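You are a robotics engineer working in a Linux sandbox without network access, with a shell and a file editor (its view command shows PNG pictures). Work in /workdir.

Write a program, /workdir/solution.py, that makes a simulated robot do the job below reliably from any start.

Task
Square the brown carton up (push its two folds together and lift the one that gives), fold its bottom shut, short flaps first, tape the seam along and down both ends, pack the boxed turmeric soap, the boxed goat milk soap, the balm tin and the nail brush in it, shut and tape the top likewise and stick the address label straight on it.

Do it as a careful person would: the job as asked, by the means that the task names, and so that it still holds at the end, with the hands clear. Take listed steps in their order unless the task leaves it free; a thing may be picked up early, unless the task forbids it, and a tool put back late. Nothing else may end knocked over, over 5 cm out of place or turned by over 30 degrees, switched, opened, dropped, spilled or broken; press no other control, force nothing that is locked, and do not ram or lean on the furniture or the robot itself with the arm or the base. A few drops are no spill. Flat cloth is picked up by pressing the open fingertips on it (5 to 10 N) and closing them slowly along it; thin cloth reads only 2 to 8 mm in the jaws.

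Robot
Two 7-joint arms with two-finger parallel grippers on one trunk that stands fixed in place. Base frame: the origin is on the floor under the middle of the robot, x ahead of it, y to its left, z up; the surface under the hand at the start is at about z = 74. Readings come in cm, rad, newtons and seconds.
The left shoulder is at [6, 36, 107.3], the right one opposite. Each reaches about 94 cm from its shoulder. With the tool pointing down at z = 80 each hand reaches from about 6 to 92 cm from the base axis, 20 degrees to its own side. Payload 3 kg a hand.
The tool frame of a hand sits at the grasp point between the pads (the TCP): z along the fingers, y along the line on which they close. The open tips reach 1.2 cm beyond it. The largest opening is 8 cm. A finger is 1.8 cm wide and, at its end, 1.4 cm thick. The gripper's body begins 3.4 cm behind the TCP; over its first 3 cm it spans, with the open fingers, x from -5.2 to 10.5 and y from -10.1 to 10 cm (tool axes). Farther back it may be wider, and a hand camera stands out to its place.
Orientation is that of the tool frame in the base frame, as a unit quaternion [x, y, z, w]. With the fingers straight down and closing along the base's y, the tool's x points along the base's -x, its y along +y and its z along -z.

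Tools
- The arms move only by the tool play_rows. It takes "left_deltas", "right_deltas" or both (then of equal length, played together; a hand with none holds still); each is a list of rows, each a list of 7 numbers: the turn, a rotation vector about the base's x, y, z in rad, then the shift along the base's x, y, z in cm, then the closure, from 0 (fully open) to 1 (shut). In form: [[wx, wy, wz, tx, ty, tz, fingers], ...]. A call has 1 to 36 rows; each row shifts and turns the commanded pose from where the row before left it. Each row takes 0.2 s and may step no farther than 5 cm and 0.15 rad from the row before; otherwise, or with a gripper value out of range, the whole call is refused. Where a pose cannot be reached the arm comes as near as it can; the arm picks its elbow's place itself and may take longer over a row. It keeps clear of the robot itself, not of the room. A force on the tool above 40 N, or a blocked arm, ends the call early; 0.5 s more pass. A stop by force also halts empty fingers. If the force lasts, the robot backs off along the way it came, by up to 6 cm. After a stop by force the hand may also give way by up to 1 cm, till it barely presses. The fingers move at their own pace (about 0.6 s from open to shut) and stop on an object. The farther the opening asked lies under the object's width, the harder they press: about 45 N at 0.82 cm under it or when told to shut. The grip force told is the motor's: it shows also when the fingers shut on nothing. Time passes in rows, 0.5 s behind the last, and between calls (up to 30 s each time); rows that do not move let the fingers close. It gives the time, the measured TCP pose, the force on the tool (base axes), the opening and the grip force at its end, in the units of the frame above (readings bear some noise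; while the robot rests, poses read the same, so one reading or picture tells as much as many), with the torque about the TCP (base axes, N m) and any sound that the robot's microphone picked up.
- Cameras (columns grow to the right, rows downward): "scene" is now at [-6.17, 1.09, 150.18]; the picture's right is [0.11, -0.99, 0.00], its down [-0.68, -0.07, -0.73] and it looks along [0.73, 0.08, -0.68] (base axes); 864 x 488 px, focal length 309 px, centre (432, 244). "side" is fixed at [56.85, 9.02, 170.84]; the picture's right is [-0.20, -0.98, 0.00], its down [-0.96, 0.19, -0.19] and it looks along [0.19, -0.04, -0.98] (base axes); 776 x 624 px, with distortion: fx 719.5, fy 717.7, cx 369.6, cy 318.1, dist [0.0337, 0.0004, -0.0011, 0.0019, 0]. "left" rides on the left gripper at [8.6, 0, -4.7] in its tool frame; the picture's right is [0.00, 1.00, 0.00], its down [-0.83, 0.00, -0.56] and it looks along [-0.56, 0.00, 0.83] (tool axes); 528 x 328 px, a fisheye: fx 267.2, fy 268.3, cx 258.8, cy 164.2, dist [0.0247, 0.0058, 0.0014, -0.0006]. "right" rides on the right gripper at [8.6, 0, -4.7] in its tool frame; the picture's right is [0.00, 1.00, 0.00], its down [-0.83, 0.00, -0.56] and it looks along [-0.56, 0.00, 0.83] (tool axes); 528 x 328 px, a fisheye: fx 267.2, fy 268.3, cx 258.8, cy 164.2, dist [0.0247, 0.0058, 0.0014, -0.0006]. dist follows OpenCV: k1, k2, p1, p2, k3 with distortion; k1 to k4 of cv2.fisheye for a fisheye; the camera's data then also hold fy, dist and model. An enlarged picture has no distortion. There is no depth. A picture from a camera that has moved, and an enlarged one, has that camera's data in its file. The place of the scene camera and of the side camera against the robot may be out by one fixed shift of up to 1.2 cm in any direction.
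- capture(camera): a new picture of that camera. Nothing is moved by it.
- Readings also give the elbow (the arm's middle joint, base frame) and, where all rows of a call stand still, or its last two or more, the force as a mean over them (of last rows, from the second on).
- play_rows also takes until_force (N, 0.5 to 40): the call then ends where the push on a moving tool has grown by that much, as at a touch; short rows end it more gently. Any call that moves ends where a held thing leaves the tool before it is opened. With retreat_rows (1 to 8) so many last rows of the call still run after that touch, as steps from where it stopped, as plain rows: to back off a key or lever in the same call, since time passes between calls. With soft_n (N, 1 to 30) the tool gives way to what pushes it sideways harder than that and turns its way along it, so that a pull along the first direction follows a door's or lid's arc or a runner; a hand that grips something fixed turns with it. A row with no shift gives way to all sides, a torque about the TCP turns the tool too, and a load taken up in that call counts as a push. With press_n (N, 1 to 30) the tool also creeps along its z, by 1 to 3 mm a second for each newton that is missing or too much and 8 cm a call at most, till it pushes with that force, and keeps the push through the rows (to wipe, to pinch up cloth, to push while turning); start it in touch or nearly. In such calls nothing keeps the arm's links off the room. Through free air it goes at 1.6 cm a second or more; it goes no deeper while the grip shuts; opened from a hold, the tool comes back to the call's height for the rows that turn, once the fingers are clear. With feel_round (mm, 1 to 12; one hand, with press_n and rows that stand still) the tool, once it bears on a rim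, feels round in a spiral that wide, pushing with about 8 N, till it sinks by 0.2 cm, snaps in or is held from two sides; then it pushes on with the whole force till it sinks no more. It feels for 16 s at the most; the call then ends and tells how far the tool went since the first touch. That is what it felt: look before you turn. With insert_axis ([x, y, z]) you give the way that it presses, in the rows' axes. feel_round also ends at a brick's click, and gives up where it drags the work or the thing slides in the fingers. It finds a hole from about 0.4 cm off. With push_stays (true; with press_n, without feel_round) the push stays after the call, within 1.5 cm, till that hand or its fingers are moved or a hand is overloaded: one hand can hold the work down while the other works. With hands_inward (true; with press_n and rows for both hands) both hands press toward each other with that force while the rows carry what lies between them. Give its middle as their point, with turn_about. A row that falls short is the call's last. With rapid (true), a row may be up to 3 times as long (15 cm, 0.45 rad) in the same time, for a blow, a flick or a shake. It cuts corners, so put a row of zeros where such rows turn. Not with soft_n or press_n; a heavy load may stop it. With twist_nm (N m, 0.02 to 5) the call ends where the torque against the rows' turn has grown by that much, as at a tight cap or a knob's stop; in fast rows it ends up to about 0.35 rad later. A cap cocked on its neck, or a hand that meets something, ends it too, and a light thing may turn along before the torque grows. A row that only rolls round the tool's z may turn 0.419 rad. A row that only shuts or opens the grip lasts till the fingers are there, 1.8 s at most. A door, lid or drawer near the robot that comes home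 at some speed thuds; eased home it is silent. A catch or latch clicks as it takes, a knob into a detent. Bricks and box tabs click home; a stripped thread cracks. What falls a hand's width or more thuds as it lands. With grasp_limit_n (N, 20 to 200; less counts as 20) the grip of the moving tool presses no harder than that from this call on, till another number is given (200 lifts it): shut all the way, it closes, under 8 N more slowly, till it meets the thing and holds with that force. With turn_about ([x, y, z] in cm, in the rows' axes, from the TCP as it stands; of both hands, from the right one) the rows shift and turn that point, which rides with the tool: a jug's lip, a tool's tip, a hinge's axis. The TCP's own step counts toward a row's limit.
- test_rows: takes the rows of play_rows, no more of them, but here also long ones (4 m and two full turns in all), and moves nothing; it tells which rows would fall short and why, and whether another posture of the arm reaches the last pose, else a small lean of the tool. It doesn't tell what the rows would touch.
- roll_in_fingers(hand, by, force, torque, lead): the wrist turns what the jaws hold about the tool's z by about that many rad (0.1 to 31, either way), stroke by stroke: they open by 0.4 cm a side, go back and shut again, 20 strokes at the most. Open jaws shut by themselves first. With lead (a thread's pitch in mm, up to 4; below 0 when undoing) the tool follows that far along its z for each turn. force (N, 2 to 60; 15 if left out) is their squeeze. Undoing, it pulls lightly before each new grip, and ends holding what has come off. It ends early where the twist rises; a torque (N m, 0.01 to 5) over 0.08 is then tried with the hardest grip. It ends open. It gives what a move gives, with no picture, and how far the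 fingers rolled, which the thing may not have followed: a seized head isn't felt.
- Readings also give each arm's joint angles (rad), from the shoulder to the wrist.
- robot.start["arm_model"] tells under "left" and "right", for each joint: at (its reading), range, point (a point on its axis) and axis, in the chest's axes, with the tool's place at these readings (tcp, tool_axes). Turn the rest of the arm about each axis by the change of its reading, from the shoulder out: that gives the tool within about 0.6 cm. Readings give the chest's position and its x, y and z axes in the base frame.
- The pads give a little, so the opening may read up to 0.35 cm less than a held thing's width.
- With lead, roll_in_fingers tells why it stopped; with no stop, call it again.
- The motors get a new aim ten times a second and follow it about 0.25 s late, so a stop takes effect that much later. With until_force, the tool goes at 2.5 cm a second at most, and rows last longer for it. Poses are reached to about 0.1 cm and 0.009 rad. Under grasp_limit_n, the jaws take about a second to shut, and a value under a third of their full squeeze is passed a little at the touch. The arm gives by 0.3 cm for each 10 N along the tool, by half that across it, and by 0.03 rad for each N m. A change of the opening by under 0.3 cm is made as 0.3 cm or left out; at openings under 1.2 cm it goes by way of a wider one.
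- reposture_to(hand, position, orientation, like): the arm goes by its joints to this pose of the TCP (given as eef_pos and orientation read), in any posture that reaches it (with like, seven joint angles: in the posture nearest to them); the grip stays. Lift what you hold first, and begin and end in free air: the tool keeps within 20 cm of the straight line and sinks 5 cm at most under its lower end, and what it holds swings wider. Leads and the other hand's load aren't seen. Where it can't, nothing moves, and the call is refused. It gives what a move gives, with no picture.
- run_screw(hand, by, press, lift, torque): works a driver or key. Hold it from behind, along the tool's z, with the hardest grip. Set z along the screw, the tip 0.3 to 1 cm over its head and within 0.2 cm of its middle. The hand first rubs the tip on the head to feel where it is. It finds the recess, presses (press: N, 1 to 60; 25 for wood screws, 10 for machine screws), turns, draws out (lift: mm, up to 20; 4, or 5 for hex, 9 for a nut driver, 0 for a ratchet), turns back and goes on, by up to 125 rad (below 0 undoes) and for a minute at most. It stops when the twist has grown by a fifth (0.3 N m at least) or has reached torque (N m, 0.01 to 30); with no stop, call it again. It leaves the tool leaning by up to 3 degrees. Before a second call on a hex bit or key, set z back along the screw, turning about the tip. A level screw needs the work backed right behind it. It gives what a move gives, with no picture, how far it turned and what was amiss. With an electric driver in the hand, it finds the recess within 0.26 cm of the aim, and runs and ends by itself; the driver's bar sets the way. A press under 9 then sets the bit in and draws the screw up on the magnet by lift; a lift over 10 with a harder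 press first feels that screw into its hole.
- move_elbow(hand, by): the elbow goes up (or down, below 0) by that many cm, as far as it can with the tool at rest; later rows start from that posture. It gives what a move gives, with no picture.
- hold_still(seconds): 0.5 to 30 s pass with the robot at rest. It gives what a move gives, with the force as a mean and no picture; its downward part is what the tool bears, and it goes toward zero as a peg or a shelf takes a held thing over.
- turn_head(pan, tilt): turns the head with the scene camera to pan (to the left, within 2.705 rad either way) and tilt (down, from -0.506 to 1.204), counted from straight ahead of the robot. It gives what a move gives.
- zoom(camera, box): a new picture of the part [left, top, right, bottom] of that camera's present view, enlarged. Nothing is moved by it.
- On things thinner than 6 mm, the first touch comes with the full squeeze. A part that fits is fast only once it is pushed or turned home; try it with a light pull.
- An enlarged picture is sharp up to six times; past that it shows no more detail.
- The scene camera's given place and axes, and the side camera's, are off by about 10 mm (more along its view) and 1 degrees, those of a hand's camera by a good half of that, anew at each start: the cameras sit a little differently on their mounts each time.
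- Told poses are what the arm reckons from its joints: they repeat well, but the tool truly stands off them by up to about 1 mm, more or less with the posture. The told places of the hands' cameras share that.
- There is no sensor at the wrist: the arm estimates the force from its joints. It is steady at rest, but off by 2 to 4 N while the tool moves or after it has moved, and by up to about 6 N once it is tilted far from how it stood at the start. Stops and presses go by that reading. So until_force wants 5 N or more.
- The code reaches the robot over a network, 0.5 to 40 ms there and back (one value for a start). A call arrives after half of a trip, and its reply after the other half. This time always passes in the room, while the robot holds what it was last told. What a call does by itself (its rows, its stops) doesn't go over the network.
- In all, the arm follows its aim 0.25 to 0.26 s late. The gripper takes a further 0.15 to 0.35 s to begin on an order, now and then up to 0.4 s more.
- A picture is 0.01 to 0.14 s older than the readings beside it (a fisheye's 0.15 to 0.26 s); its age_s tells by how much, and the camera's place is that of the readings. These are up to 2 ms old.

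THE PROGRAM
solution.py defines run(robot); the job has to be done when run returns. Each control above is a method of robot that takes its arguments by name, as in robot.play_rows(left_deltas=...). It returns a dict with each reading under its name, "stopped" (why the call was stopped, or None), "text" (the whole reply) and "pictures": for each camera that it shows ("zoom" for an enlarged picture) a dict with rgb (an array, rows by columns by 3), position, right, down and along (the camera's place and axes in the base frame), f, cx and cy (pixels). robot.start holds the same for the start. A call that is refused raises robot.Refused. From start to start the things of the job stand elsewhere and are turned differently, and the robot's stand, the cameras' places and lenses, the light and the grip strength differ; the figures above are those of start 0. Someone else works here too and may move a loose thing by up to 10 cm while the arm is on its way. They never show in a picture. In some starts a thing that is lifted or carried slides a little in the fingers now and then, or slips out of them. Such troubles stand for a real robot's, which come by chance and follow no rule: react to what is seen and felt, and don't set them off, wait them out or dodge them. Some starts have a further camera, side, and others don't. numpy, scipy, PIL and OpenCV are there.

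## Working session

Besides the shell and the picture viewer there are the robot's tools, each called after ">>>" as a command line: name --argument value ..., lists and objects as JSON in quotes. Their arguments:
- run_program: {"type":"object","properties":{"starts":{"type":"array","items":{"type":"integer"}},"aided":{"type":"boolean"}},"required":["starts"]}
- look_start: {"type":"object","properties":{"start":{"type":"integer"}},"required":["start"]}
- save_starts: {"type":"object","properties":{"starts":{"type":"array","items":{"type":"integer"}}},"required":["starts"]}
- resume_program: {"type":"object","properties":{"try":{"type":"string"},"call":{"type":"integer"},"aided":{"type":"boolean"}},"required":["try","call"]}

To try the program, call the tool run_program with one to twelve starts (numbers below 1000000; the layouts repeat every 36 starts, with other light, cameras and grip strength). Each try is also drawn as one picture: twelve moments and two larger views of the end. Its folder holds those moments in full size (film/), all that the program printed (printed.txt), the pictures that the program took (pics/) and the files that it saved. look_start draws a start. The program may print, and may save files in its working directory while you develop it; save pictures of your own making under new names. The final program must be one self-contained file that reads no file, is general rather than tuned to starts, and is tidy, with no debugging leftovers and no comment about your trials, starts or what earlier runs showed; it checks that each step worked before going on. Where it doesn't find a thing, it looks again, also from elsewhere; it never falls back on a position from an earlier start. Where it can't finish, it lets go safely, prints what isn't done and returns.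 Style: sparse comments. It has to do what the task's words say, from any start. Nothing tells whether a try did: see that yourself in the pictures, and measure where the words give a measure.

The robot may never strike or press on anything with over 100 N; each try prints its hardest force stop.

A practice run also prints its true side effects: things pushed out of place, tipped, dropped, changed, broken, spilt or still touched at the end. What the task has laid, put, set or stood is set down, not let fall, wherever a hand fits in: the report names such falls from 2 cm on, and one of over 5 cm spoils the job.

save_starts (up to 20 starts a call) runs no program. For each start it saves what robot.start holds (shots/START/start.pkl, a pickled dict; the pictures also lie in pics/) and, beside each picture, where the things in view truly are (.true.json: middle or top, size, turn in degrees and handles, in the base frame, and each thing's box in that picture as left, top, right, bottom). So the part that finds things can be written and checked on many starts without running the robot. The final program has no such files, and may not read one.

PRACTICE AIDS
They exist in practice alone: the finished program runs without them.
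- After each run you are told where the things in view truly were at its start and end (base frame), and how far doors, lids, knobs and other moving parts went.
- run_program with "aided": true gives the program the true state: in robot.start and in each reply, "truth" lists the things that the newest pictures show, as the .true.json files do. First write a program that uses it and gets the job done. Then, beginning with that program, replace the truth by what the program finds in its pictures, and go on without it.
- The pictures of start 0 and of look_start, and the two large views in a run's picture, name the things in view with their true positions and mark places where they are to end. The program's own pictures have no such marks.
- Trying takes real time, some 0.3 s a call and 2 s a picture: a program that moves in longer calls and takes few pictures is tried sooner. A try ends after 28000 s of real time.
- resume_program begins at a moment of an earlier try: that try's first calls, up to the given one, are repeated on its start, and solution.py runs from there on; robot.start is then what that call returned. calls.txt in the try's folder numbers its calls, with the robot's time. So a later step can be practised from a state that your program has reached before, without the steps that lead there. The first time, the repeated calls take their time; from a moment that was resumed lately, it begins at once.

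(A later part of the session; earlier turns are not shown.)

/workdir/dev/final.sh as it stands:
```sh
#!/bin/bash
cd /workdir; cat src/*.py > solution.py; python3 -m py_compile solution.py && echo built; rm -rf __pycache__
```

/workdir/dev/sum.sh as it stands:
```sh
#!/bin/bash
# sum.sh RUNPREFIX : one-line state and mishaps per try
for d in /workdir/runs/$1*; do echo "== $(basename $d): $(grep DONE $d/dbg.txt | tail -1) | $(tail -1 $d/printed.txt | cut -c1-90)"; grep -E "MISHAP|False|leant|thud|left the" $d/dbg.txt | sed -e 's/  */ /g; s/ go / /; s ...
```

>>> run_program --starts '[117,56,47,153,154,155]' --aided true

```text
start 117: the program ran to its end; ended at 935 s after 574 calls; force stops 0; side effects: none; picture: runs/117_start117/film.png
truly, at the start (base frame, cm): brown carton middle [72.2, 2.6, 74.2], turned -93.0 degrees; boxed turmeric soap middle [62.4, 22.2, 75.8], turned -84.0 degrees; brown carton inside top [67.9, 2.8, 81.8], turned -93.0 degrees; boxed goat milk soap middle [61.6, 34.2, 75.8], turned -79.0 degrees; balm tin middle [72.4, 22.4, 75.8], turned -86.0 degrees; nail brush middle [72.0, 34.4, 75.9], turned -92.0 degrees; address label middle [85.9, 26.1, 81.5], turned -126.0 degrees; brown carton back wall middle [71.4, -12.4, 75.1], turned to 178.0 degrees (shut 90.0, open 0.0); brown carton back bottom flap middle [62.7, -12.0, 75.1], turned to 0.0 degrees (shut 90.0, open 0.0); brown carton right bottom flap middle [62.9, -15.5, 74.4], turned to -0.0 degrees (shut 90.0, open 0.0); brown carton back top flap middle [80.0, -12.9, 75.1], turned to 0.0 degrees (shut 90.0, open 0.0); goods mat middle [67.2, 28.5, 74.2], turned -86.0 degrees; red tape gun middle [72.2, -37.4, 77.4], turned 10.0 degrees; brown carton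 front bottom flap middle [63.5, 3.0, 74.2], turned to 0.0 degrees (shut 90.0, open 0.0); brown carton left bottom flap middle [64.1, 6.5, 74.8], turned to 0.0 degrees (shut 90.0, open 0.0); brown carton left wall middle [72.3, 6.1, 74.8], turned to 2.0 degrees (shut 90.0, open 0.0)
truly, at the end (base frame, cm): brown carton middle [67.4, 2.3, 79.0], turned -19.0 degrees; boxed turmeric soap middle [64.1, -7.6, 75.7], turned -108.0 degrees; brown carton inside top [65.0, -4.9, 74.8], turned -19.0 degrees; boxed goat milk soap middle [63.9, -8.3, 78.3], turned -109.0 degrees; balm tin middle [66.5, -0.8, 75.7], turned -29.0 degrees; nail brush middle [64.4, -6.7, 81.0], turned 71.0 degrees; address label middle [66.1, -1.4, 84.0], turned -108.0 degrees; brown carton back top flap middle [63.8, -8.6, 83.8], turned to 90.4 degrees (shut 90.0, open 0.0); brown carton front top flap middle [66.2, -1.3, 83.8], turned to 90.4 degrees (shut 90.0, open 0.0); brown carton right top flap middle [72.0, -7.3, 83.2], turned to 92.6 degrees (shut 90.0, open 0.0); brown carton left top flap middle [58.0, -2.6, 83.3], turned to 92.0 degrees (shut 90.0, open 0.0); brown carton back wall middle [62.6, -12.3, 79.0], turned to 90.5 degrees (shut 90.0, open 0.0); brown carton right wall middle [75.6, -8.5, 79.0], turned to 89.5 degrees (shut 90.0, open 0.0); brown carton left wall middle [54.4, -1.4, 79.0], turned to 89.5 degrees (shut 90.0, open 0.0); brown carton back bottom flap middle [63.8, -8.6, 74.2], turned to 90.0 degrees (shut 90.0, open 0.0); brown carton front bottom flap middle [66.2, -1.3, 74.2], turned to 90.0 degrees (shut 90.0, open 0.0)
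truly, parts that move: brown carton back wall turns from 90 (shut) to 0 (open) degrees: 178 at the start, 45.1 to 178 on the way, 90.5 at the end; brown carton back bottom flap turns from 90 (shut) to 0 (open) degrees: 0 at the start, -1.9 to 90.5 on the way, 90 at the end; brown carton right bottom flap turns from 90 (shut) to 0 (open) degrees: -0 at the start, -0.1 to 157.3 on the way, 89.7 at the end; brown carton back top flap turns from 90 (shut) to 0 (open) degrees: 0 at the start, -96 to 90.5 on the way, 90.4 at the end; brown carton front bottom flap turns from 90 (shut) to 0 (open) degrees: 0 at the start, 0 to 90.5 on the way, 90 at the end; brown carton left bottom flap turns from 90 (shut) to 0 (open) degrees: 0 at the start, 0 to 158.7 on the way, 90.1 at the end; brown carton left wall turns from 90 (shut) to 0 (open) degrees: 2 at the start, 2 to 134.9 on the way, 89.5 at the end; brown carton right wall turns from 90 (shut) to 0 (open) degrees: 2 at the start, 2 to 89.6 on the way, 89.5 at the end
[574] The carton is packed, taped and labelled.

start 56: the program ran to its end; ended at 958 s after 602 calls; force stops 0; side effects: none; picture: runs/117_start56/film.png
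truly, at the start (base frame, cm): brown carton middle [73.0, 0.6, 74.2], turned -89.0 degrees; boxed turmeric soap middle [62.5, 25.1, 75.8], turned -96.0 degrees; brown carton inside top [68.8, 0.5, 81.8], turned -89.0 degrees; boxed goat milk soap middle [64.2, 37.0, 75.8], turned -91.0 degrees; balm tin middle [72.3, 23.2, 75.8], turned -98.0 degrees; nail brush middle [74.4, 35.0, 75.9], turned -104.0 degrees; address label middle [89.0, 25.1, 81.5], turned -108.0 degrees; brown carton back bottom flap middle [64.6, -14.5, 75.1], turned to 0.0 degrees (shut 90.0, open 0.0); brown carton front bottom flap middle [64.3, 0.5, 74.2], turned to 0.0 degrees (shut 90.0, open 0.0); brown carton left bottom flap middle [64.7, 4.0, 74.8], turned to 0.0 degrees (shut 90.0, open 0.0); goods mat middle [68.5, 30.3, 74.2], turned -98.0 degrees; brown carton right bottom flap middle [65.0, -18.0, 74.4], turned to -0.0 degrees (shut 90.0, open 0.0); brown carton back wall middle [73.2, -14.4, 75.1], turned to 178.0 degrees (shut 90.0, open 0.0); brown carton left wall middle [72.9, 4.1, 74.8], turned to 2.0 degrees (shut 90.0, open 0.0); brown carton back top flap middle [81.8, -14.3, 75.1], turned to 0.0 degrees (shut 90.0, open 0.0); brown carton front top flap middle [81.6, 0.7, 74.2], turned to 0.0 degrees (shut 90.0, open 0.0)
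truly, at the end (base frame, cm): brown carton middle [67.3, 2.3, 79.0], turned -18.0 degrees; boxed turmeric soap middle [64.2, -7.7, 75.7], turned 73.0 degrees; brown carton inside top [65.0, -5.0, 74.8], turned -18.0 degrees; boxed goat milk soap middle [63.9, -8.3, 78.2], turned -108.0 degrees; balm tin middle [66.4, -0.8, 75.6], turned -26.0 degrees; nail brush middle [64.4, -7.0, 81.0], turned 73.0 degrees; address label middle [65.8, -1.4, 84.0], turned -108.0 degrees; brown carton back top flap middle [63.9, -8.8, 83.8], turned to 90.3 degrees (shut 90.0, open 0.0); brown carton front top flap middle [66.1, -1.3, 83.8], turned to 90.5 degrees (shut 90.0, open 0.0); brown carton right top flap middle [72.1, -7.3, 83.3], turned to 92.0 degrees (shut 90.0, open 0.0); brown carton left top flap middle [58.0, -2.8, 83.2], turned to 92.9 degrees (shut 90.0, open 0.0); brown carton back wall middle [62.8, -12.4, 79.0], turned to 90.6 degrees (shut 90.0, open 0.0); brown carton left wall middle [54.4, -1.7, 79.0], turned to 89.4 degrees (shut 90.0, open 0.0); brown carton right wall middle [75.7, -8.4, 79.0], turned to 89.4 degrees (shut 90.0, open 0.0); brown carton back bottom flap middle [63.9, -8.8, 74.2], turned to 90.0 degrees (shut 90.0, open 0.0); brown carton front bottom flap middle [66.1, -1.3, 74.2], turned to 90.0 degrees (shut 90.0, open 0.0)
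truly, parts that move: brown carton back bottom flap turns from 90 (shut) to 0 (open) degrees: 0 at the start, -1.9 to 90.5 on the way, 90 at the end; brown carton front bottom flap turns from 90 (shut) to 0 (open) degrees: 0 at the start, 0 to 90.5 on the way, 90 at the end; brown carton left bottom flap turns from 90 (shut) to 0 (open) degrees: 0 at the start, 0 to 159.2 on the way, 90.4 at the end; brown carton right bottom flap turns from 90 (shut) to 0 (open) degrees: -0 at the start, -0.1 to 157.5 on the way, 89.7 at the end; brown carton back wall turns from 90 (shut) to 0 (open) degrees: 178 at the start, 45 to 178 on the way, 90.6 at the end; brown carton left wall turns from 90 (shut) to 0 (open) degrees: 2 at the start, 2 to 135 on the way, 89.4 at the end; brown carton back top flap turns from 90 (shut) to 0 (open) degrees: 0 at the start, -96.3 to 90.4 on the way, 90.3 at the end; brown carton front top flap turns from 90 (shut) to 0 (open) degrees: 0 at the start, -97.1 to 90.5 on the way, 90.5 at the end
[602] The carton is packed, taped and labelled.

start 47: the program ran to its end; ended at 931 s after 577 calls; force stops 0; side effects: none; picture: runs/117_start47/film.png
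truly, at the start (base frame, cm): brown carton middle [67.6, 0.5, 74.2], turned -97.0 degrees; boxed turmeric soap middle [60.8, 23.6, 75.8], turned -82.0 degrees; brown carton inside top [63.4, 0.9, 81.8], turned -97.0 degrees; boxed goat milk soap middle [59.7, 35.5, 75.8], turned -77.0 degrees; balm tin middle [70.8, 24.0, 75.8], turned -85.0 degrees; nail brush middle [70.1, 36.0, 75.9], turned -91.0 degrees; address label middle [85.4, 24.4, 81.5], turned -97.0 degrees; goods mat middle [65.4, 30.0, 74.2], turned -85.0 degrees; brown carton back bottom flap middle [57.3, -13.5, 75.1], turned to 0.0 degrees (shut 90.0, open 0.0); brown carton front bottom flap middle [59.0, 1.4, 74.2], turned to 0.0 degrees (shut 90.0, open 0.0); brown carton left bottom flap middle [59.8, 4.9, 74.8], turned to 0.0 degrees (shut 90.0, open 0.0); brown carton back wall middle [65.9, -14.4, 75.1], turned to 178.0 degrees (shut 90.0, open 0.0); brown carton left wall middle [68.0, 3.9, 74.8], turned to 2.0 degrees (shut 90.0, open 0.0)
truly, at the end (base frame, cm): brown carton middle [67.5, 2.4, 79.0], turned -17.0 degrees; boxed turmeric soap middle [64.3, -8.0, 75.7], turned 73.0 degrees; brown carton inside top [65.2, -4.9, 74.8], turned -17.0 degrees; boxed goat milk soap middle [64.3, -8.3, 78.3], turned -108.0 degrees; balm tin middle [66.7, -0.8, 75.7], turned -27.0 degrees; nail brush middle [64.6, -7.2, 81.0], turned 72.0 degrees; address label middle [66.1, -1.6, 84.0], turned -106.0 degrees; brown carton front top flap middle [66.3, -1.2, 83.8], turned to 90.4 degrees (shut 90.0, open 0.0); brown carton back top flap middle [64.1, -8.7, 83.8], turned to 90.3 degrees (shut 90.0, open 0.0); brown carton right top flap middle [72.3, -7.2, 83.3], turned to 91.8 degrees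 (shut 90.0, open 0.0); brown carton left top flap middle [58.2, -2.7, 83.3], turned to 91.5 degrees (shut 90.0, open 0.0); brown carton back wall middle [63.0, -12.3, 79.0], turned to 90.5 degrees (shut 90.0, open 0.0); brown carton right wall middle [75.9, -8.3, 79.0], turned to 89.5 degrees (shut 90.0, open 0.0); brown carton left wall middle [54.6, -1.6, 79.0], turned to 89.5 degrees (shut 90.0, open 0.0); brown carton front bottom flap middle [66.3, -1.2, 74.2], turned to 90.1 degrees (shut 90.0, open 0.0); brown carton back bottom flap middle [64.1, -8.7, 74.2], turned to 90.1 degrees (shut 90.0, open 0.0)
truly, parts that move: brown carton back bottom flap turns from 90 (shut) to 0 (open) degrees: 0 at the start, -1.9 to 90.5 on the way, 90.1 at the end; brown carton front bottom flap turns from 90 (shut) to 0 (open) degrees: 0 at the start, 0 to 90.5 on the way, 90.1 at the end; brown carton left bottom flap turns from 90 (shut) to 0 (open) degrees: 0 at the start, 0 to 159.8 on the way, 90.8 at the end; brown carton back wall turns from 90 (shut) to 0 (open) degrees: 178 at the start, 45.2 to 178 on the way, 90.5 at the end; brown carton left wall turns from 90 (shut) to 0 (open) degrees: 2 at the start, 2 to 134.8 on the way, 89.5 at the end; brown carton back top flap turns from 90 (shut) to 0 (open) degrees: 0 at the start, -96.4 to 90.4 on the way, 90.3 at the end; brown carton left top flap turns from 90 (shut) to 0 (open) degrees: 0 at the start, -18 to 155.8 on the way, 91.5 at the end; brown carton right top flap turns from 90 (shut) to 0 (open) degrees: -0 at the start, -17.9 to 156.4 on the way, 91.8 at the end
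[577] The carton is packed, taped and labelled.

start 153: the program ran to its end; ended at 964 s after 596 calls; force stops 0; side effects: none; picture: runs/117_start153/film.png
truly, at the start (base frame, cm): brown carton middle [72.2, 2.6, 74.2], turned -93.0 degrees; boxed turmeric soap middle [62.4, 22.2, 75.8], turned -84.0 degrees; brown carton inside top [67.9, 2.8, 81.8], turned -93.0 degrees; boxed goat milk soap middle [61.6, 34.2, 75.8], turned -79.0 degrees; balm tin middle [72.4, 22.4, 75.8], turned -86.0 degrees; nail brush middle [72.0, 34.4, 75.9], turned -92.0 degrees; address label middle [85.9, 26.1, 81.5], turned -126.0 degrees; brown carton back bottom flap middle [62.7, -12.0, 75.1], turned to 0.0 degrees (shut 90.0, open 0.0); brown carton right bottom flap middle [62.9, -15.5, 74.4], turned to -0.0 degrees (shut 90.0, open 0.0); brown carton front bottom flap middle [63.5, 3.0, 74.2], turned to 0.0 degrees (shut 90.0, open 0.0); brown carton left bottom flap middle [64.1, 6.5, 74.8], turned to 0.0 degrees (shut 90.0, open 0.0); brown carton back wall middle [71.4, -12.4, 75.1], turned to 178.0 degrees (shut 90.0, open 0.0); brown carton left wall middle [72.3, 6.1, 74.8], turned to 2.0 degrees (shut 90.0, open 0.0); goods mat middle [67.2, 28.5, 74.2], turned -86.0 degrees; brown carton back top flap middle [80.0, -12.9, 75.1], turned to 0.0 degrees (shut 90.0, open 0.0); brown carton front top flap middle [80.8, 2.1, 74.2], turned to 0.0 degrees (shut 90.0, open 0.0)
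truly, at the end (base frame, cm): brown carton middle [67.0, 1.8, 79.0], turned -17.0 degrees; boxed turmeric soap middle [64.1, -8.5, 75.7], turned 72.0 degrees; brown carton inside top [64.8, -5.6, 74.8], turned -17.0 degrees; boxed goat milk soap middle [63.8, -8.9, 78.2], turned 73.0 degrees; balm tin middle [66.3, -1.2, 75.6], turned -28.0 degrees; nail brush middle [64.2, -7.8, 81.0], turned 74.0 degrees; address label middle [65.7, -2.0, 84.0], turned -106.0 degrees; brown carton back top flap middle [63.9, -9.3, 83.8], turned to 90.3 degrees (shut 90.0, open 0.0); brown carton front top flap middle [65.9, -1.9, 83.8], turned to 90.5 degrees (shut 90.0, open 0.0); brown carton right top flap middle [71.9, -7.7, 83.3], turned to 92.1 degrees (shut 90.0, open 0.0); brown carton left top flap middle [57.9, -3.4, 83.2], turned to 92.7 degrees (shut 90.0, open 0.0); brown carton back wall middle [62.7, -13.0, 79.0], turned to 90.6 degrees (shut 90.0, open 0.0); brown carton right wall middle [75.6, -8.8, 79.0], turned to 89.4 degrees (shut 90.0, open 0.0); brown carton left wall middle [54.2, -2.4, 79.0], turned to 89.4 degrees (shut 90.0, open 0.0); brown carton back bottom flap middle [63.9, -9.3, 74.2], turned to 90.0 degrees (shut 90.0, open 0.0); brown carton front bottom flap middle [65.9, -1.9, 74.2], turned to 90.0 degrees (shut 90.0, open 0.0)
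truly, parts that move: brown carton back bottom flap turns from 90 (shut) to 0 (open) degrees: 0 at the start, -1.9 to 90.5 on the way, 90 at the end; brown carton right bottom flap turns from 90 (shut) to 0 (open) degrees: -0 at the start, -0.2 to 157.6 on the way, 89.7 at the end; brown carton front bottom flap turns from 90 (shut) to 0 (open) degrees: 0 at the start, 0 to 90.5 on the way, 90 at the end; brown carton left bottom flap turns from 90 (shut) to 0 (open) degrees: 0 at the start, 0 to 158.1 on the way, 89.9 at the end; brown carton back wall turns from 90 (shut) to 0 (open) degrees: 178 at the start, 45.3 to 178 on the way, 90.6 at the end; brown carton left wall turns from 90 (shut) to 0 (open) degrees: 2 at the start, 2 to 134.7 on the way, 89.4 at the end; brown carton back top flap turns from 90 (shut) to 0 (open) degrees: 0 at the start, -96.1 to 90.4 on the way, 90.3 at the end; brown carton front top flap turns from 90 (shut) to 0 (open) degrees: 0 at the start, -96.2 to 90.5 on the way, 90.5 at the end
[596] The carton is packed, taped and labelled.

start 154: the program ran to its end; ended at 918 s after 562 calls; force stops 0; side effects: none; picture: runs/117_start154/film.png
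truly, at the start (base frame, cm): brown carton middle [71.3, 2.2, 74.2], turned -85.0 degrees; boxed turmeric soap middle [61.9, 25.7, 75.8], turned -99.0 degrees; brown carton inside top [67.1, 1.8, 81.8], turned -85.0 degrees; boxed goat milk soap middle [64.2, 37.5, 75.8], turned -94.0 degrees; balm tin middle [71.6, 23.3, 75.8], turned -101.0 degrees; nail brush middle [74.3, 35.0, 75.9], turned -107.0 degrees; address label middle [87.0, 22.5, 81.5], turned -85.0 degrees; brown carton back bottom flap middle [64.0, -13.5, 75.1], turned to 0.0 degrees (shut 90.0, open 0.0); brown carton back wall middle [72.6, -12.8, 75.1], turned to 178.0 degrees (shut 90.0, open 0.0); brown carton front bottom flap middle [62.7, 1.5, 74.2], turned to 0.0 degrees (shut 90.0, open 0.0); brown carton left bottom flap middle [62.8, 5.0, 74.8], turned to 0.0 degrees (shut 90.0, open 0.0); brown carton back top flap middle [81.2, -12.0, 75.1], turned to 0.0 degrees (shut 90.0, open 0.0); brown carton left wall middle [71.0, 5.7, 74.8], turned to 2.0 degrees (shut 90.0, open 0.0); red tape gun middle [75.1, -34.7, 77.4], turned 13.0 degrees; goods mat middle [68.2, 30.6, 74.2], turned -101.0 degrees; tape mat middle [75.6, -34.0, 74.2], turned -87.0 degrees
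truly, at the end (base frame, cm): brown carton middle [67.4, 2.2, 79.0], turned -18.0 degrees; boxed turmeric soap middle [64.1, -8.0, 75.6], turned -108.0 degrees; brown carton inside top [65.0, -5.1, 74.8], turned -18.0 degrees; boxed goat milk soap middle [64.0, -8.4, 78.2], turned 72.0 degrees; balm tin middle [66.5, -0.9, 75.6], turned -29.0 degrees; nail brush middle [64.4, -7.1, 81.0], turned -108.0 degrees; address label middle [66.0, -1.6, 84.0], turned -107.0 degrees; brown carton back top flap middle [64.1, -8.9, 83.8], turned to 90.4 degrees (shut 90.0, open 0.0); brown carton front top flap middle [66.2, -1.4, 83.8], turned to 90.5 degrees (shut 90.0, open 0.0); brown carton right top flap middle [72.2, -7.5, 83.2], turned to 92.5 degrees (shut 90.0, open 0.0); brown carton left top flap middle [58.2, -2.8, 83.2], turned to 93.2 degrees (shut 90.0, open 0.0); brown carton back wall middle [63.0, -12.5, 79.0], turned to 91.3 degrees (shut 90.0, open 0.0); brown carton left wall middle [54.5, -1.7, 79.0], turned to 88.7 degrees (shut 90.0, open 0.0); brown carton right wall middle [75.8, -8.6, 79.0], turned to 88.7 degrees (shut 90.0, open 0.0); brown carton back bottom flap middle [64.1, -8.9, 74.2], turned to 90.0 degrees (shut 90.0, open 0.0); brown carton front bottom flap middle [66.2, -1.4, 74.2], turned to 90.0 degrees (shut 90.0, open 0.0)
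truly, parts that move: brown carton back bottom flap turns from 90 (shut) to 0 (open) degrees: 0 at the start, -1.9 to 90.4 on the way, 90 at the end; brown carton back wall turns from 90 (shut) to 0 (open) degrees: 178 at the start, 45.1 to 178 on the way, 91.3 at the end; brown carton front bottom flap turns from 90 (shut) to 0 (open) degrees: 0 at the start, 0 to 90.4 on the way, 90 at the end; brown carton left bottom flap turns from 90 (shut) to 0 (open) degrees: 0 at the start, 0 to 157.2 on the way, 89.7 at the end; brown carton back top flap turns from 90 (shut) to 0 (open) degrees: 0 at the start, -97.2 to 90.5 on the way, 90.4 at the end; brown carton left wall turns from 90 (shut) to 0 (open) degrees: 2 at the start, 2 to 134.9 on the way, 88.7 at the end; brown carton right bottom flap turns from 90 (shut) to 0 (open) degrees: -0 at the start, -0 to 156.6 on the way, 89.7 at the end; brown carton left top flap turns from 90 (shut) to 0 (open) degrees: 0 at the start, -16.9 to 158.6 on the way, 93.2 at the end
[562] The carton is packed, taped and labelled.

start 155: the program ran to its end; ended at 912 s after 570 calls; force stops 0; side effects: none; picture: runs/117_start155/film.png
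truly, at the start (base frame, cm): brown carton middle [67.6, 0.4, 74.2], turned -97.0 degrees; boxed turmeric soap middle [60.8, 23.5, 75.8], turned -82.0 degrees; brown carton inside top [63.4, 0.9, 81.8], turned -97.0 degrees; boxed goat milk soap middle [59.7, 35.5, 75.8], turned -77.0 degrees; balm tin middle [70.8, 23.9, 75.8], turned -85.0 degrees; nail brush middle [70.1, 35.9, 75.9], turned -91.0 degrees; address label middle [85.4, 24.4, 81.5], turned -97.0 degrees; brown carton back bottom flap middle [57.3, -13.5, 75.1], turned to 0.0 degrees (shut 90.0, open 0.0); brown carton right bottom flap middle [57.3, -17.0, 74.4], turned to -0.0 degrees (shut 90.0, open 0.0); brown carton back wall middle [65.9, -14.5, 75.1], turned to 178.0 degrees (shut 90.0, open 0.0); brown carton front bottom flap middle [59.0, 1.4, 74.2], turned to 0.0 degrees (shut 90.0, open 0.0); goods mat middle [65.4, 30.0, 74.2], turned -85.0 degrees; brown carton left bottom flap middle [59.8, 4.9, 74.8], turned to 0.0 degrees (shut 90.0, open 0.0); brown carton back top flap middle [74.5, -15.4, 75.1], turned to 0.0 degrees (shut 90.0, open 0.0); brown carton left wall middle [68.0, 3.9, 74.8], turned to 2.0 degrees (shut 90.0, open 0.0); brown carton front top flap middle [76.2, -0.5, 74.2], turned to 0.0 degrees (shut 90.0, open 0.0)
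truly, at the end (base frame, cm): brown carton middle [67.2, 1.7, 79.0], turned -18.0 degrees; boxed turmeric soap middle [64.1, -8.5, 75.6], turned -108.0 degrees; brown carton inside top [64.8, -5.6, 74.8], turned -18.0 degrees; boxed goat milk soap middle [64.0, -9.0, 78.2], turned -108.0 degrees; balm tin middle [66.4, -1.5, 75.6], turned -27.0 degrees; nail brush middle [64.3, -7.9, 81.0], turned 73.0 degrees; address label middle [65.5, -2.2, 84.0], turned -108.0 degrees; brown carton back top flap middle [64.0, -9.4, 83.8], turned to 90.3 degrees (shut 90.0, open 0.0); brown carton front top flap middle [66.0, -1.9, 83.8], turned to 90.5 degrees (shut 90.0, open 0.0); brown carton left top flap middle [58.0, -3.3, 83.2], turned to 93.8 degrees (shut 90.0, open 0.0); brown carton right top flap middle [72.0, -8.0, 83.3], turned to 92.4 degrees (shut 90.0, open 0.0); brown carton back wall middle [62.8, -13.0, 79.0], turned to 91.6 degrees (shut 90.0, open 0.0); brown carton left wall middle [54.3, -2.2, 79.0], turned to 88.4 degrees (shut 90.0, open 0.0); brown carton right wall middle [75.6, -9.1, 79.0], turned to 88.4 degrees (shut 90.0, open 0.0); brown carton back bottom flap middle [64.0, -9.4, 74.2], turned to 90.0 degrees (shut 90.0, open 0.0); brown carton front bottom flap middle [66.0, -1.9, 74.2], turned to 90.0 degrees (shut 90.0, open 0.0)
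truly, parts that move: brown carton back bottom flap turns from 90 (shut) to 0 (open) degrees: 0 at the start, -1.9 to 90.4 on the way, 90 at the end; brown carton right bottom flap turns from 90 (shut) to 0 (open) degrees: -0 at the start, -0.2 to 157.2 on the way, 89.7 at the end; brown carton back wall turns from 90 (shut) to 0 (open) degrees: 178 at the start, 45.6 to 178 on the way, 91.6 at the end; brown carton front bottom flap turns from 90 (shut) to 0 (open) degrees: 0 at the start, 0 to 90.5 on the way, 90 at the end; brown carton left bottom flap turns from 90 (shut) to 0 (open) degrees: 0 at the start, 0 to 158.6 on the way, 90 at the end; brown carton back top flap turns from 90 (shut) to 0 (open) degrees: 0 at the start, -96.3 to 90.4 on the way, 90.3 at the end; brown carton left wall turns from 90 (shut) to 0 (open) degrees: 2 at the start, 2 to 134.4 on the way, 88.4 at the end; brown carton front top flap turns from 90 (shut) to 0 (open) degrees: 0 at the start, -96.1 to 90.5 on the way, 90.5 at the end
[570] The carton is packed, taped and labelled.
```

```bash
cd /workdir; dev/sum.sh 117_ 170 6
```

```text
== 117_start117: [574] DONE check_label 934.7 | [574] The carton is packed, taped and labelled.
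== 117_start153: [596] DONE check_label 964.3 | [596] The carton is packed, taped and labelled.
== 117_start154: [562] DONE check_label 917.5 | [562] The carton is packed, taped and labelled.
== 117_start155: [570] DONE check_label 911.5 | [570] The carton is packed, taped and labelled.
== 117_start47: [577] DONE check_label 931.1 | [577] The carton is packed, taped and labelled.
== 117_start56: [602] DONE check_label 957.7 | [602] The carton is packed, taped and labelled.
```

```bash
cd /workdir && cp -r src dev/src_c15 && dev/final.sh && wc solution.py && python -c "import ast;ast.parse(open('solution.py').read())" && python -m pyflakes solution.py 2>&1 | head -20; grep -n "#" solution.py | wc -l
```

```text
built
 1560  9507 75546 solution.py
python3.13: No module named pyflakes
13
```

```bash
cd /workdir && sed -n 1,420p solution.py
```

```text
"""Erects a carton, tapes its bottom, packs it, tapes its top and labels it (cm, degrees, newtons)."""
import collections
import contextlib
import itertools

import cv2
import numpy as np
from scipy.spatial.transform import Rotation

X, Y, Z = np.eye(3)
HANDS = ('left', 'right')
SIDE = {'left': 1, 'right': -1}
TABLE, MAT = 74.0, 74.5
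TIP = 1.2
CAMERA = np.array([8.6, 0, -4.7])
CAMERA_AXIS = np.array([-0.562, 0, 0.827])


class Failed(Exception):
    pass


class OutOfReach(Failed):
    pass


class Slipped(Failed):
    pass


def vec(*values):
    return np.array(values, float)


def unit(v):
    return np.asarray(v, float) / np.linalg.norm(v)


def sin(deg):
    return np.sin(np.radians(deg))


def cos(deg):
    return np.cos(np.radians(deg))


def heading(deg):
    return vec(cos(deg), sin(deg), 0)


def rot(axis, deg):
    return Rotation.from_rotvec(unit(axis) * np.radians(deg)).as_matrix()


def at_height(p, z):
    return vec(p[0], p[1], z)


def wrap(deg, period=360):
    return (deg + period / 2) % period - period / 2


def frame(z, x):
    """Tool axes with the fingers along z and the camera towards x."""
    z = unit(z)
    x = unit(x - z * (z @ x))
    return np.column_stack([x, np.cross(z, x), z])


def tilted(d, tilt=0):
    """Fingers down, camera towards d, the camera's side raised by tilt."""
    return frame(d * sin(tilt) - Z * cos(tilt), d * cos(tilt) + Z * sin(tilt))


def viewing(target, d, tilt, distance):
    """Tool pose whose camera has the target in the middle of its picture."""
    R = tilted(d, tilt)
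    return target - R @ (CAMERA + distance * CAMERA_AXIS), R, 0


def clasping(middle, yaw, half, pitch=0, slope=9):
    """Both hands' fingertips on either side of a point, turned by pitch about the line between them."""
    down = heading(yaw) * sin(pitch) - Z * cos(pitch)
    poses = {}
    for h in HANDS:
        out = SIDE[h] * heading(yaw + 90)
        R = frame(down * sin(slope) - out * cos(slope), -out * sin(slope) - down * cos(slope))
        poses[h] = middle + half * out - R @ vec(0.9, 0, TIP), R, 0.55
    return poses


def both(poses):
    return {h: [pose[h] for pose in poses] for h in HANDS}


# ---------------------------------------------------------------- vision

FOCAL, WIDE, HIGH = 267.0, 720, 400
MIDDLE = np.array([WIDE / 2, HIGH / 2])
CORNERS = np.array(list(itertools.product((0, 1), repeat=3)), float)


def ramp(x, low, high):
    return np.clip((x - low) / (high - low), 0, 1)


TONES = {
    'brown': lambda r, b, light: ramp(r - b, 0.15, 0.5) * ramp(r, -0.1, 0.1),
    'cream': lambda r, b, light: ramp(r - b, 0.0, 0.35) * ramp(r, -0.15, 0.0) * ramp(b + 2 * r, -0.4, -0.2),
    'crimson': lambda r, b, light: ramp(r + b, 0.15, 0.55) * ramp(r, 0.3, 0.5),
    'green': lambda r, b, light: ramp(-r, 0.1, 0.4),
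    'orange': lambda r, b, light: ramp(r - b, 0.45, 0.8),
    'red': lambda r, b, light: ramp(r, 0.3, 0.65),
    'yellow': lambda r, b, light: ramp(-b - r, 0.2, 0.6) * ramp(r, -0.1, 0.0),
    'white': lambda r, b, light: light - 2 * np.maximum(np.abs(r) - 0.12, 0) - 2 * np.maximum(np.abs(b) - 0.15, 0),
}


class Eye:
    """A hand camera: its lens, its colour cast and the error of its mount."""

    def __init__(self, shot):
        x, y = (np.mgrid[:HIGH, :WIDE][::-1] - MIDDLE[:, None, None]) / FOCAL
        r = np.maximum(np.hypot(x, y), 1e-9)
        t = np.arctan(r)
        scale = t * np.polyval([*shot['dist'][::-1], 1], t * t) / r
        self.u = (shot['cx'] + shot['f'] * x * scale).astype(np.float32)
        self.v = (shot['cy'] + shot['fy'] * y * scale).astype(np.float32)
        rows, columns = shot['rgb'].shape[:2]
        self.inside = (self.u > 1) & (self.u < columns - 2) & (self.v > 1) & (self.v < rows - 2)
        self.mount = np.zeros(6)
        self.cast = None


class View:
    """One picture of a hand camera, freed of distortion and colour cast."""

    def __init__(self, eye, shot, opening):
        self.eye = eye
        self.told = np.array(shot['position']), np.column_stack([shot[k] for k in ('right', 'down', 'along')])
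        self.rgb = cv2.remap(shot['rgb'].astype(np.float32), eye.u, eye.v, cv2.INTER_LINEAR)
        logs = np.log(cv2.GaussianBlur(self.rgb, (0, 0), 0.8) + 8)
        chroma = logs[..., ::2] - logs[..., 1:2]
        self.valid = eye.inside & ~self.fingers(opening)
        if eye.cast is None:
            eye.cast = np.median(chroma[self.valid & (np.abs(chroma).max(2) < 0.25)], axis=0)
        self.channels = (*np.moveaxis(chroma - eye.cast, 2, 0), logs[..., 1])
        self.tones = {}

    @staticmethod
    def fingers(opening):
        axes = np.column_stack([Y, np.cross(CAMERA_AXIS, Y), CAMERA_AXIS])
        mask = np.zeros((HIGH, WIDE), np.uint8)
        for s in (1, -1):
            finger = vec(-1.7, s * (opening / 2 - 0.6), -2) + CORNERS * vec(3.4, s * 3.2, 3.9)
            q = (finger - CAMERA) @ axes
            cv2.fillConvexPoly(mask, cv2.convexHull((MIDDLE + FOCAL * q[:, :2] / q[:, 2:]).astype(np.int32)), 1)
        return mask > 0

    def tone(self, name):
        if name not in self.tones:
            self.tones[name] = TONES[name](*self.channels).astype(np.float32)
        return self.tones[name]

    def project(self, points):
        p, R = self.told
        mount = self.eye.mount
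        q = (points - p - R @ mount[:3]) @ R @ Rotation.from_rotvec(np.radians(mount[3:])).as_matrix()
        return MIDDLE + FOCAL * q[..., :2] / np.maximum(q[..., 2:], 1.0)

    def sample(self, image, pixels):
        """Values of an image at these pixels, NaN where nothing can be seen."""
        pixels = pixels.astype(np.float32)
        image = np.where(self.valid, image, np.nan).astype(np.float32)
        return cv2.remap(image, pixels[..., 0], pixels[..., 1], cv2.INTER_LINEAR, borderValue=np.nan)

    def mask(self, solids):
        mask = np.zeros((HIGH, WIDE), np.uint8)
        for solid in solids:
            cv2.fillConvexPoly(mask, cv2.convexHull((16 * self.project(solid)).astype(np.int32)), 1, shift=4)
        return mask

    def outline(self, solids):
        """Points on the silhouette of convex solids: corner numbers, shares between them, pixels, normals."""
        parts, first = [], 0
        for solid in solids:
            q = self.project(solid)
            hull = cv2.convexHull(q.astype(np.float32), returnPoints=False)[:, 0]
            for i, j in zip(hull, np.roll(hull, -1)):
                step = q[j] - q[i]
                length = np.linalg.norm(step)
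                if length < 2:
                    continue
                count = int(min(length, 600) / 5) + 1
                t = (np.arange(count) + 0.5) / count
                normal = vec(step[1], -step[0]) / length
                parts.append(np.column_stack([np.full(count, first + i), np.full(count, first + j), t,
                                              q[i] + t[:, None] * step, np.tile(normal, (count, 1))]))
            first += len(solid)
        rows = np.vstack(parts or [np.zeros((1, 7))])
        beyond = rows[:, 3:5] + np.array([2.0, 4.0])[:, None, None] * rows[:, 5:7]
        rows = rows[(self.sample(self.mask(solids), beyond) < 0.3).all(0)]
        return rows[:, :2].astype(int), rows[:, 2:3], rows[:, 3:5], rows[:, 5:7]

    def edge_offsets(self, tone, pixels, normals, reach):
        """How far along each normal the tone ends, and how clearly."""
        steps = np.arange(-reach - 3, reach + 4)
        profile = self.sample(self.tone(tone), pixels[:, None] + steps[:, None] * normals[:, None])
        windows = np.lib.stride_tricks.sliding_window_view(profile, 7, axis=1)
        drop = np.nan_to_num(windows @ vec(0.25, 0.35, 0.4, 0, -0.4, -0.35, -0.25))
        best = np.argmax(drop * (1 - 0.4 * np.abs(steps[3:-3]) / reach), axis=1)
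        offset = best - reach
        for _ in range(2):
            across = (pixels[:, None] + (offset[:, None] + np.arange(-3, 4))[..., None] * normals[:, None]).astype(np.float32)
            change = np.diff(cv2.remap(self.rgb, across[..., 0], across[..., 1], cv2.INTER_LINEAR), axis=1)
            slope = np.maximum((change * change.sum(1, keepdims=True)).sum(2), 0) ** 2 + 1e-9
            offset = offset + slope @ (np.arange(6) - 2.5) / slope.sum(1)
        return offset, drop[np.arange(len(best)), best]


def block(origin, a, b, c):
    return origin + CORNERS @ np.array([a, b, c])


def slab(pose, length, width, low, high):
    a, b = heading(pose[2]) * length, heading(pose[2] + 90) * width
    return block(at_height(pose, low) - (a + b) / 2, a, b, (high - low) * Z)


def disc(centre, radius, low, high):
    return np.array([at_height(centre + radius * heading(a), z) for a in range(0, 360, 15) for z in (low, high)])


def fit(model, guess, spread, views, tone, reaches=(20, 12, 7, 4, 3), eye=None):
    """Moves the model's outline onto the edges of a tone. Gives its parameters and the share that matched.

    With an eye, that camera's mount is estimated as well."""
    count = len(guess)
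    prior = np.r_[guess, np.zeros(6 if eye else 0)].astype(float)
    spread = np.r_[spread, [0.6] * (6 if eye else 0)]
    x = np.r_[guess, eye.mount if eye else []].astype(float)

    def corners(x):
        if eye:
            eye.mount = x[count:]
        return model(x[:count])

    def misfit(x):
        points = np.vstack(corners(x))
        errors = []
        for view, ends, t, edge, normals in found:
            q = view.project(points)
            errors.append(((q[ends[:, 0]] * (1 - t) + q[ends[:, 1]] * t - edge) * normals).sum(1))
        return np.concatenate(errors)

    for reach in reaches:
        solids, found, clear = corners(x), [], []
        for view in views:
            ends, t, pixels, normals = view.outline(solids)
            if len(pixels):
                offset, drop = view.edge_offsets(tone, pixels, normals, reach)
                found.append((view, ends, t, pixels + offset[:, None] * normals, normals))
                clear.append(drop > 0.25)
        if not found:
            return x[:count], 0.0
        clear = np.concatenate(clear)
        for scale in (reach / 2, reach / 3, reach / 4):
            error = misfit(x)
            J = np.column_stack([(misfit(x + d) - error) / 0.01 for d in 0.01 * np.eye(len(x))])
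            weight = clear / (1 + (error / scale) ** 2) / (4 * scale) ** 2
            x = x - np.linalg.solve(J.T @ (weight[:, None] * J) + np.diag(spread ** -2.0),
                                    J.T @ (weight * error) + (x - prior) / spread ** 2)
    return x[:count], float(np.mean(clear & (np.abs(misfit(x)) < 2)))


def plan_view(views, tone, heights, middle, radius, cell):
    """The least of a tone that any view shows above each place at these heights; also gives the places."""
    steps = np.arange(-radius, radius, cell)
    places = np.stack(np.broadcast_arrays(middle[0] + steps[:, None], middle[1] + steps, 0.0), -1)
    layers = [view.sample(view.tone(tone), view.project(places + z * Z)) for view in views for z in heights]
    return np.fmin.reduce(layers), places


def rectangle(length, width):
    """Points round a rectangle, each with its outward normal."""
    shares = np.linspace(-0.38, 0.38, 5)
    return np.array([row for s in (1, -1) for t in shares
                     for row in ([s * length / 2, t * width, s, 0], [t * length, s * width / 2, 0, s])])


def circle(radius):
    return np.array([[radius * cos(a), radius * sin(a), cos(a), sin(a)] for a in range(0, 360, 18)])


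def spot(views, tone, shape, heights, middle, radius, yaws=range(-90, 90, 4), gap=0.5):
    """Where a tone best fills a shape and ends at its rim: pose, and the share of the rim that agrees."""
    cell = gap / 2
    margin = int((np.linalg.norm(shape[:, :2], axis=1).max() + gap) / cell) + 2
    plan, places = plan_view(views, tone, heights, middle, radius + margin * cell, cell)
    size = len(plan) - 2 * margin
    best = None, -1
    for yaw in yaws:
        turned = shape.reshape(-1, 2, 2) @ rot(Z, -yaw)[:2, :2]
        score = 0
        for point, normal in turned:
            inner, outer = (plan[i:i + size, j:j + size] for i, j in
                            (np.rint((point + s * gap * normal) / cell).astype(int) + margin for s in (-1, 1)))
            contrast = np.nan_to_num(inner - outer, nan=0.1)
            score = score + np.clip(contrast, -0.3, 0.3) / 0.3 + 0.02 * contrast
        i, j = np.unravel_index(np.argmax(score), score.shape)
        if score[i, j] / len(shape) > best[1]:
            best = vec(*places[i + margin, j + margin, :2], yaw), score[i, j] / len(shape)
    return best
# ---------------------------------------------------------------- motion

def attitude(h, R):
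    """A hand's lean from the vertical and the heading of its camera, unwrapped to the wrist's range (rad)."""
    axis = np.cross(-Z, R[:, 2])
    lean = axis / np.sinc(np.arccos(np.clip(-R[2, 2], -1, 1)) / np.pi)
    x = Rotation.from_rotvec(-lean).apply(R[:, 0])
    middle = 130 - 60 * SIDE[h] * R[1, 2]
    return np.r_[lean, np.radians(wrap(SIDE[h] * np.degrees(np.arctan2(x[1], x[0])) - middle) + middle)]


def axes(h, attitude):
    return Rotation.from_rotvec(attitude[:3]).as_matrix() @ tilted(heading(SIDE[h] * np.degrees(attitude[3])))


class Arms:
    """Drives both hands through waypoints (position, axes, closure) and keeps the commanded poses."""

    def __init__(self, robot):
        self.robot, self.reply = robot, robot.start
        self.pose, self.eyes, self.heard = {}, {}, collections.Counter()
        for h in HANDS:
            self.pose[h] = (*self.measured(h), 1 - min(self.opening(h), 8) / 8)

    def measured(self, h):
        return np.array(self.reply[h + '_eef_pos']), Rotation.from_quat(self.reply[h + '_orientation']).as_matrix()

    def opening(self, h):
        return self.reply[h + '_width']

    def force(self, h):
        return np.array(self.reply[h + '_force'])

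    def torque(self, h):
        return np.array(self.reply[h + '_ft_torque'])

    def resync(self):
        self.pose = {h: (*self.measured(h), self.pose[h][2]) for h in HANDS}

    def go(self, left=None, right=None, speed=3.0, turn=0.148, **options):
        """Speed and turn are per row. A waypoint may leave parts out. False if a touch ended the move."""
        paths = {h: [path] if isinstance(path, tuple) else path
                 for h, path in zip(HANDS, (left, right)) if path is not None}
        now = {h: self.pose[h] for h in paths}
        steps = []
        for i in range(max(map(len, paths.values()))):
            goal, begin, change = {}, {}, {}
            for h, path in paths.items():
                given = path[min(i, len(path) - 1)] + (None, None)
                goal[h] = tuple(old if new is None else new for old, new in zip(now[h], given))
                begin[h] = attitude(h, now[h][1])
                change[h] = attitude(h, goal[h][1]) - begin[h]
            need = max(max(np.linalg.norm(goal[h][0] - now[h][0]) / speed,
                           (np.linalg.norm(change[h][:3]) + abs(change[h][3])) / turn) for h in paths)
            count = max(1, int(np.ceil(need - 1e-6)))
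            for share in np.arange(1, count + 1) / count:
                steps.append({h: (now[h][0] + share * (goal[h][0] - now[h][0]),
                                  axes(h, begin[h] + share * change[h]), goal[h][2]) for h in paths})
            now = goal
        swinging = 'left' in paths and speed >= 2
        while steps:
            count = int(np.clip((47 - self.reply['left_elbow'][1]) / 2, 3, 36)) if swinging else 36
            if not self.play(steps[:count], options):
                return False
            if swinging and self.reply['left_elbow'][1] > 41:
                self.raise_elbow()
            steps = steps[count:]
        return True

    def play(self, steps, options):
        rows = {h + '_deltas': [] for h in steps[0]}
        for step in steps:
            for h, (p, R, closure) in step.items():
                spin = Rotation.from_matrix(R @ self.pose[h][1].T).as_rotvec()
                rows[h + '_deltas'].append([float(x) for x in (*spin, *(p - self.pose[h][0]), closure)])
                self.pose[h] = p, R, closure
        self.reply = self.robot.play_rows(**rows, **options)
        for line in self.reply['text'].splitlines():
            if line.startswith('heard:'):
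                self.heard.update(sound.strip() for sound in line[6:].split(','))
        stop = self.reply['stopped'] or ''
        if not stop and 'out of reach' not in self.reply['text']:
            return True
        self.resync()
        if not stop or 'the other arm' in stop:
            raise OutOfReach('a place is out of reach')
        if 'left the tool' in stop:
            raise Slipped('a thing slipped out of the fingers')
        if 'passed its limit' in stop or 'blocked' in stop:
            raise Failed('a hand met something in its way')
        return False

    def go_towards(self, *paths, **options):
        with contextlib.suppress(OutOfReach):
            self.go(*paths, **options)

    def rise(self, z, *hands):
        low = {h: (at_height(self.pose[h][0], z),) for h in hands or HANDS if self.pose[h][0][2] < z - 0.5}
        if low:
            self.go_towards(**low)

    def reposture(self, h, p, R, like):
        self.reply = self.robot.reposture_to(hand=h, position=p.tolist(), like=like,
                                             orientation=Rotation.from_matrix(R).as_quat().tolist())
        self.resync()

    def raise_elbow(self, h='left', by=15):
```

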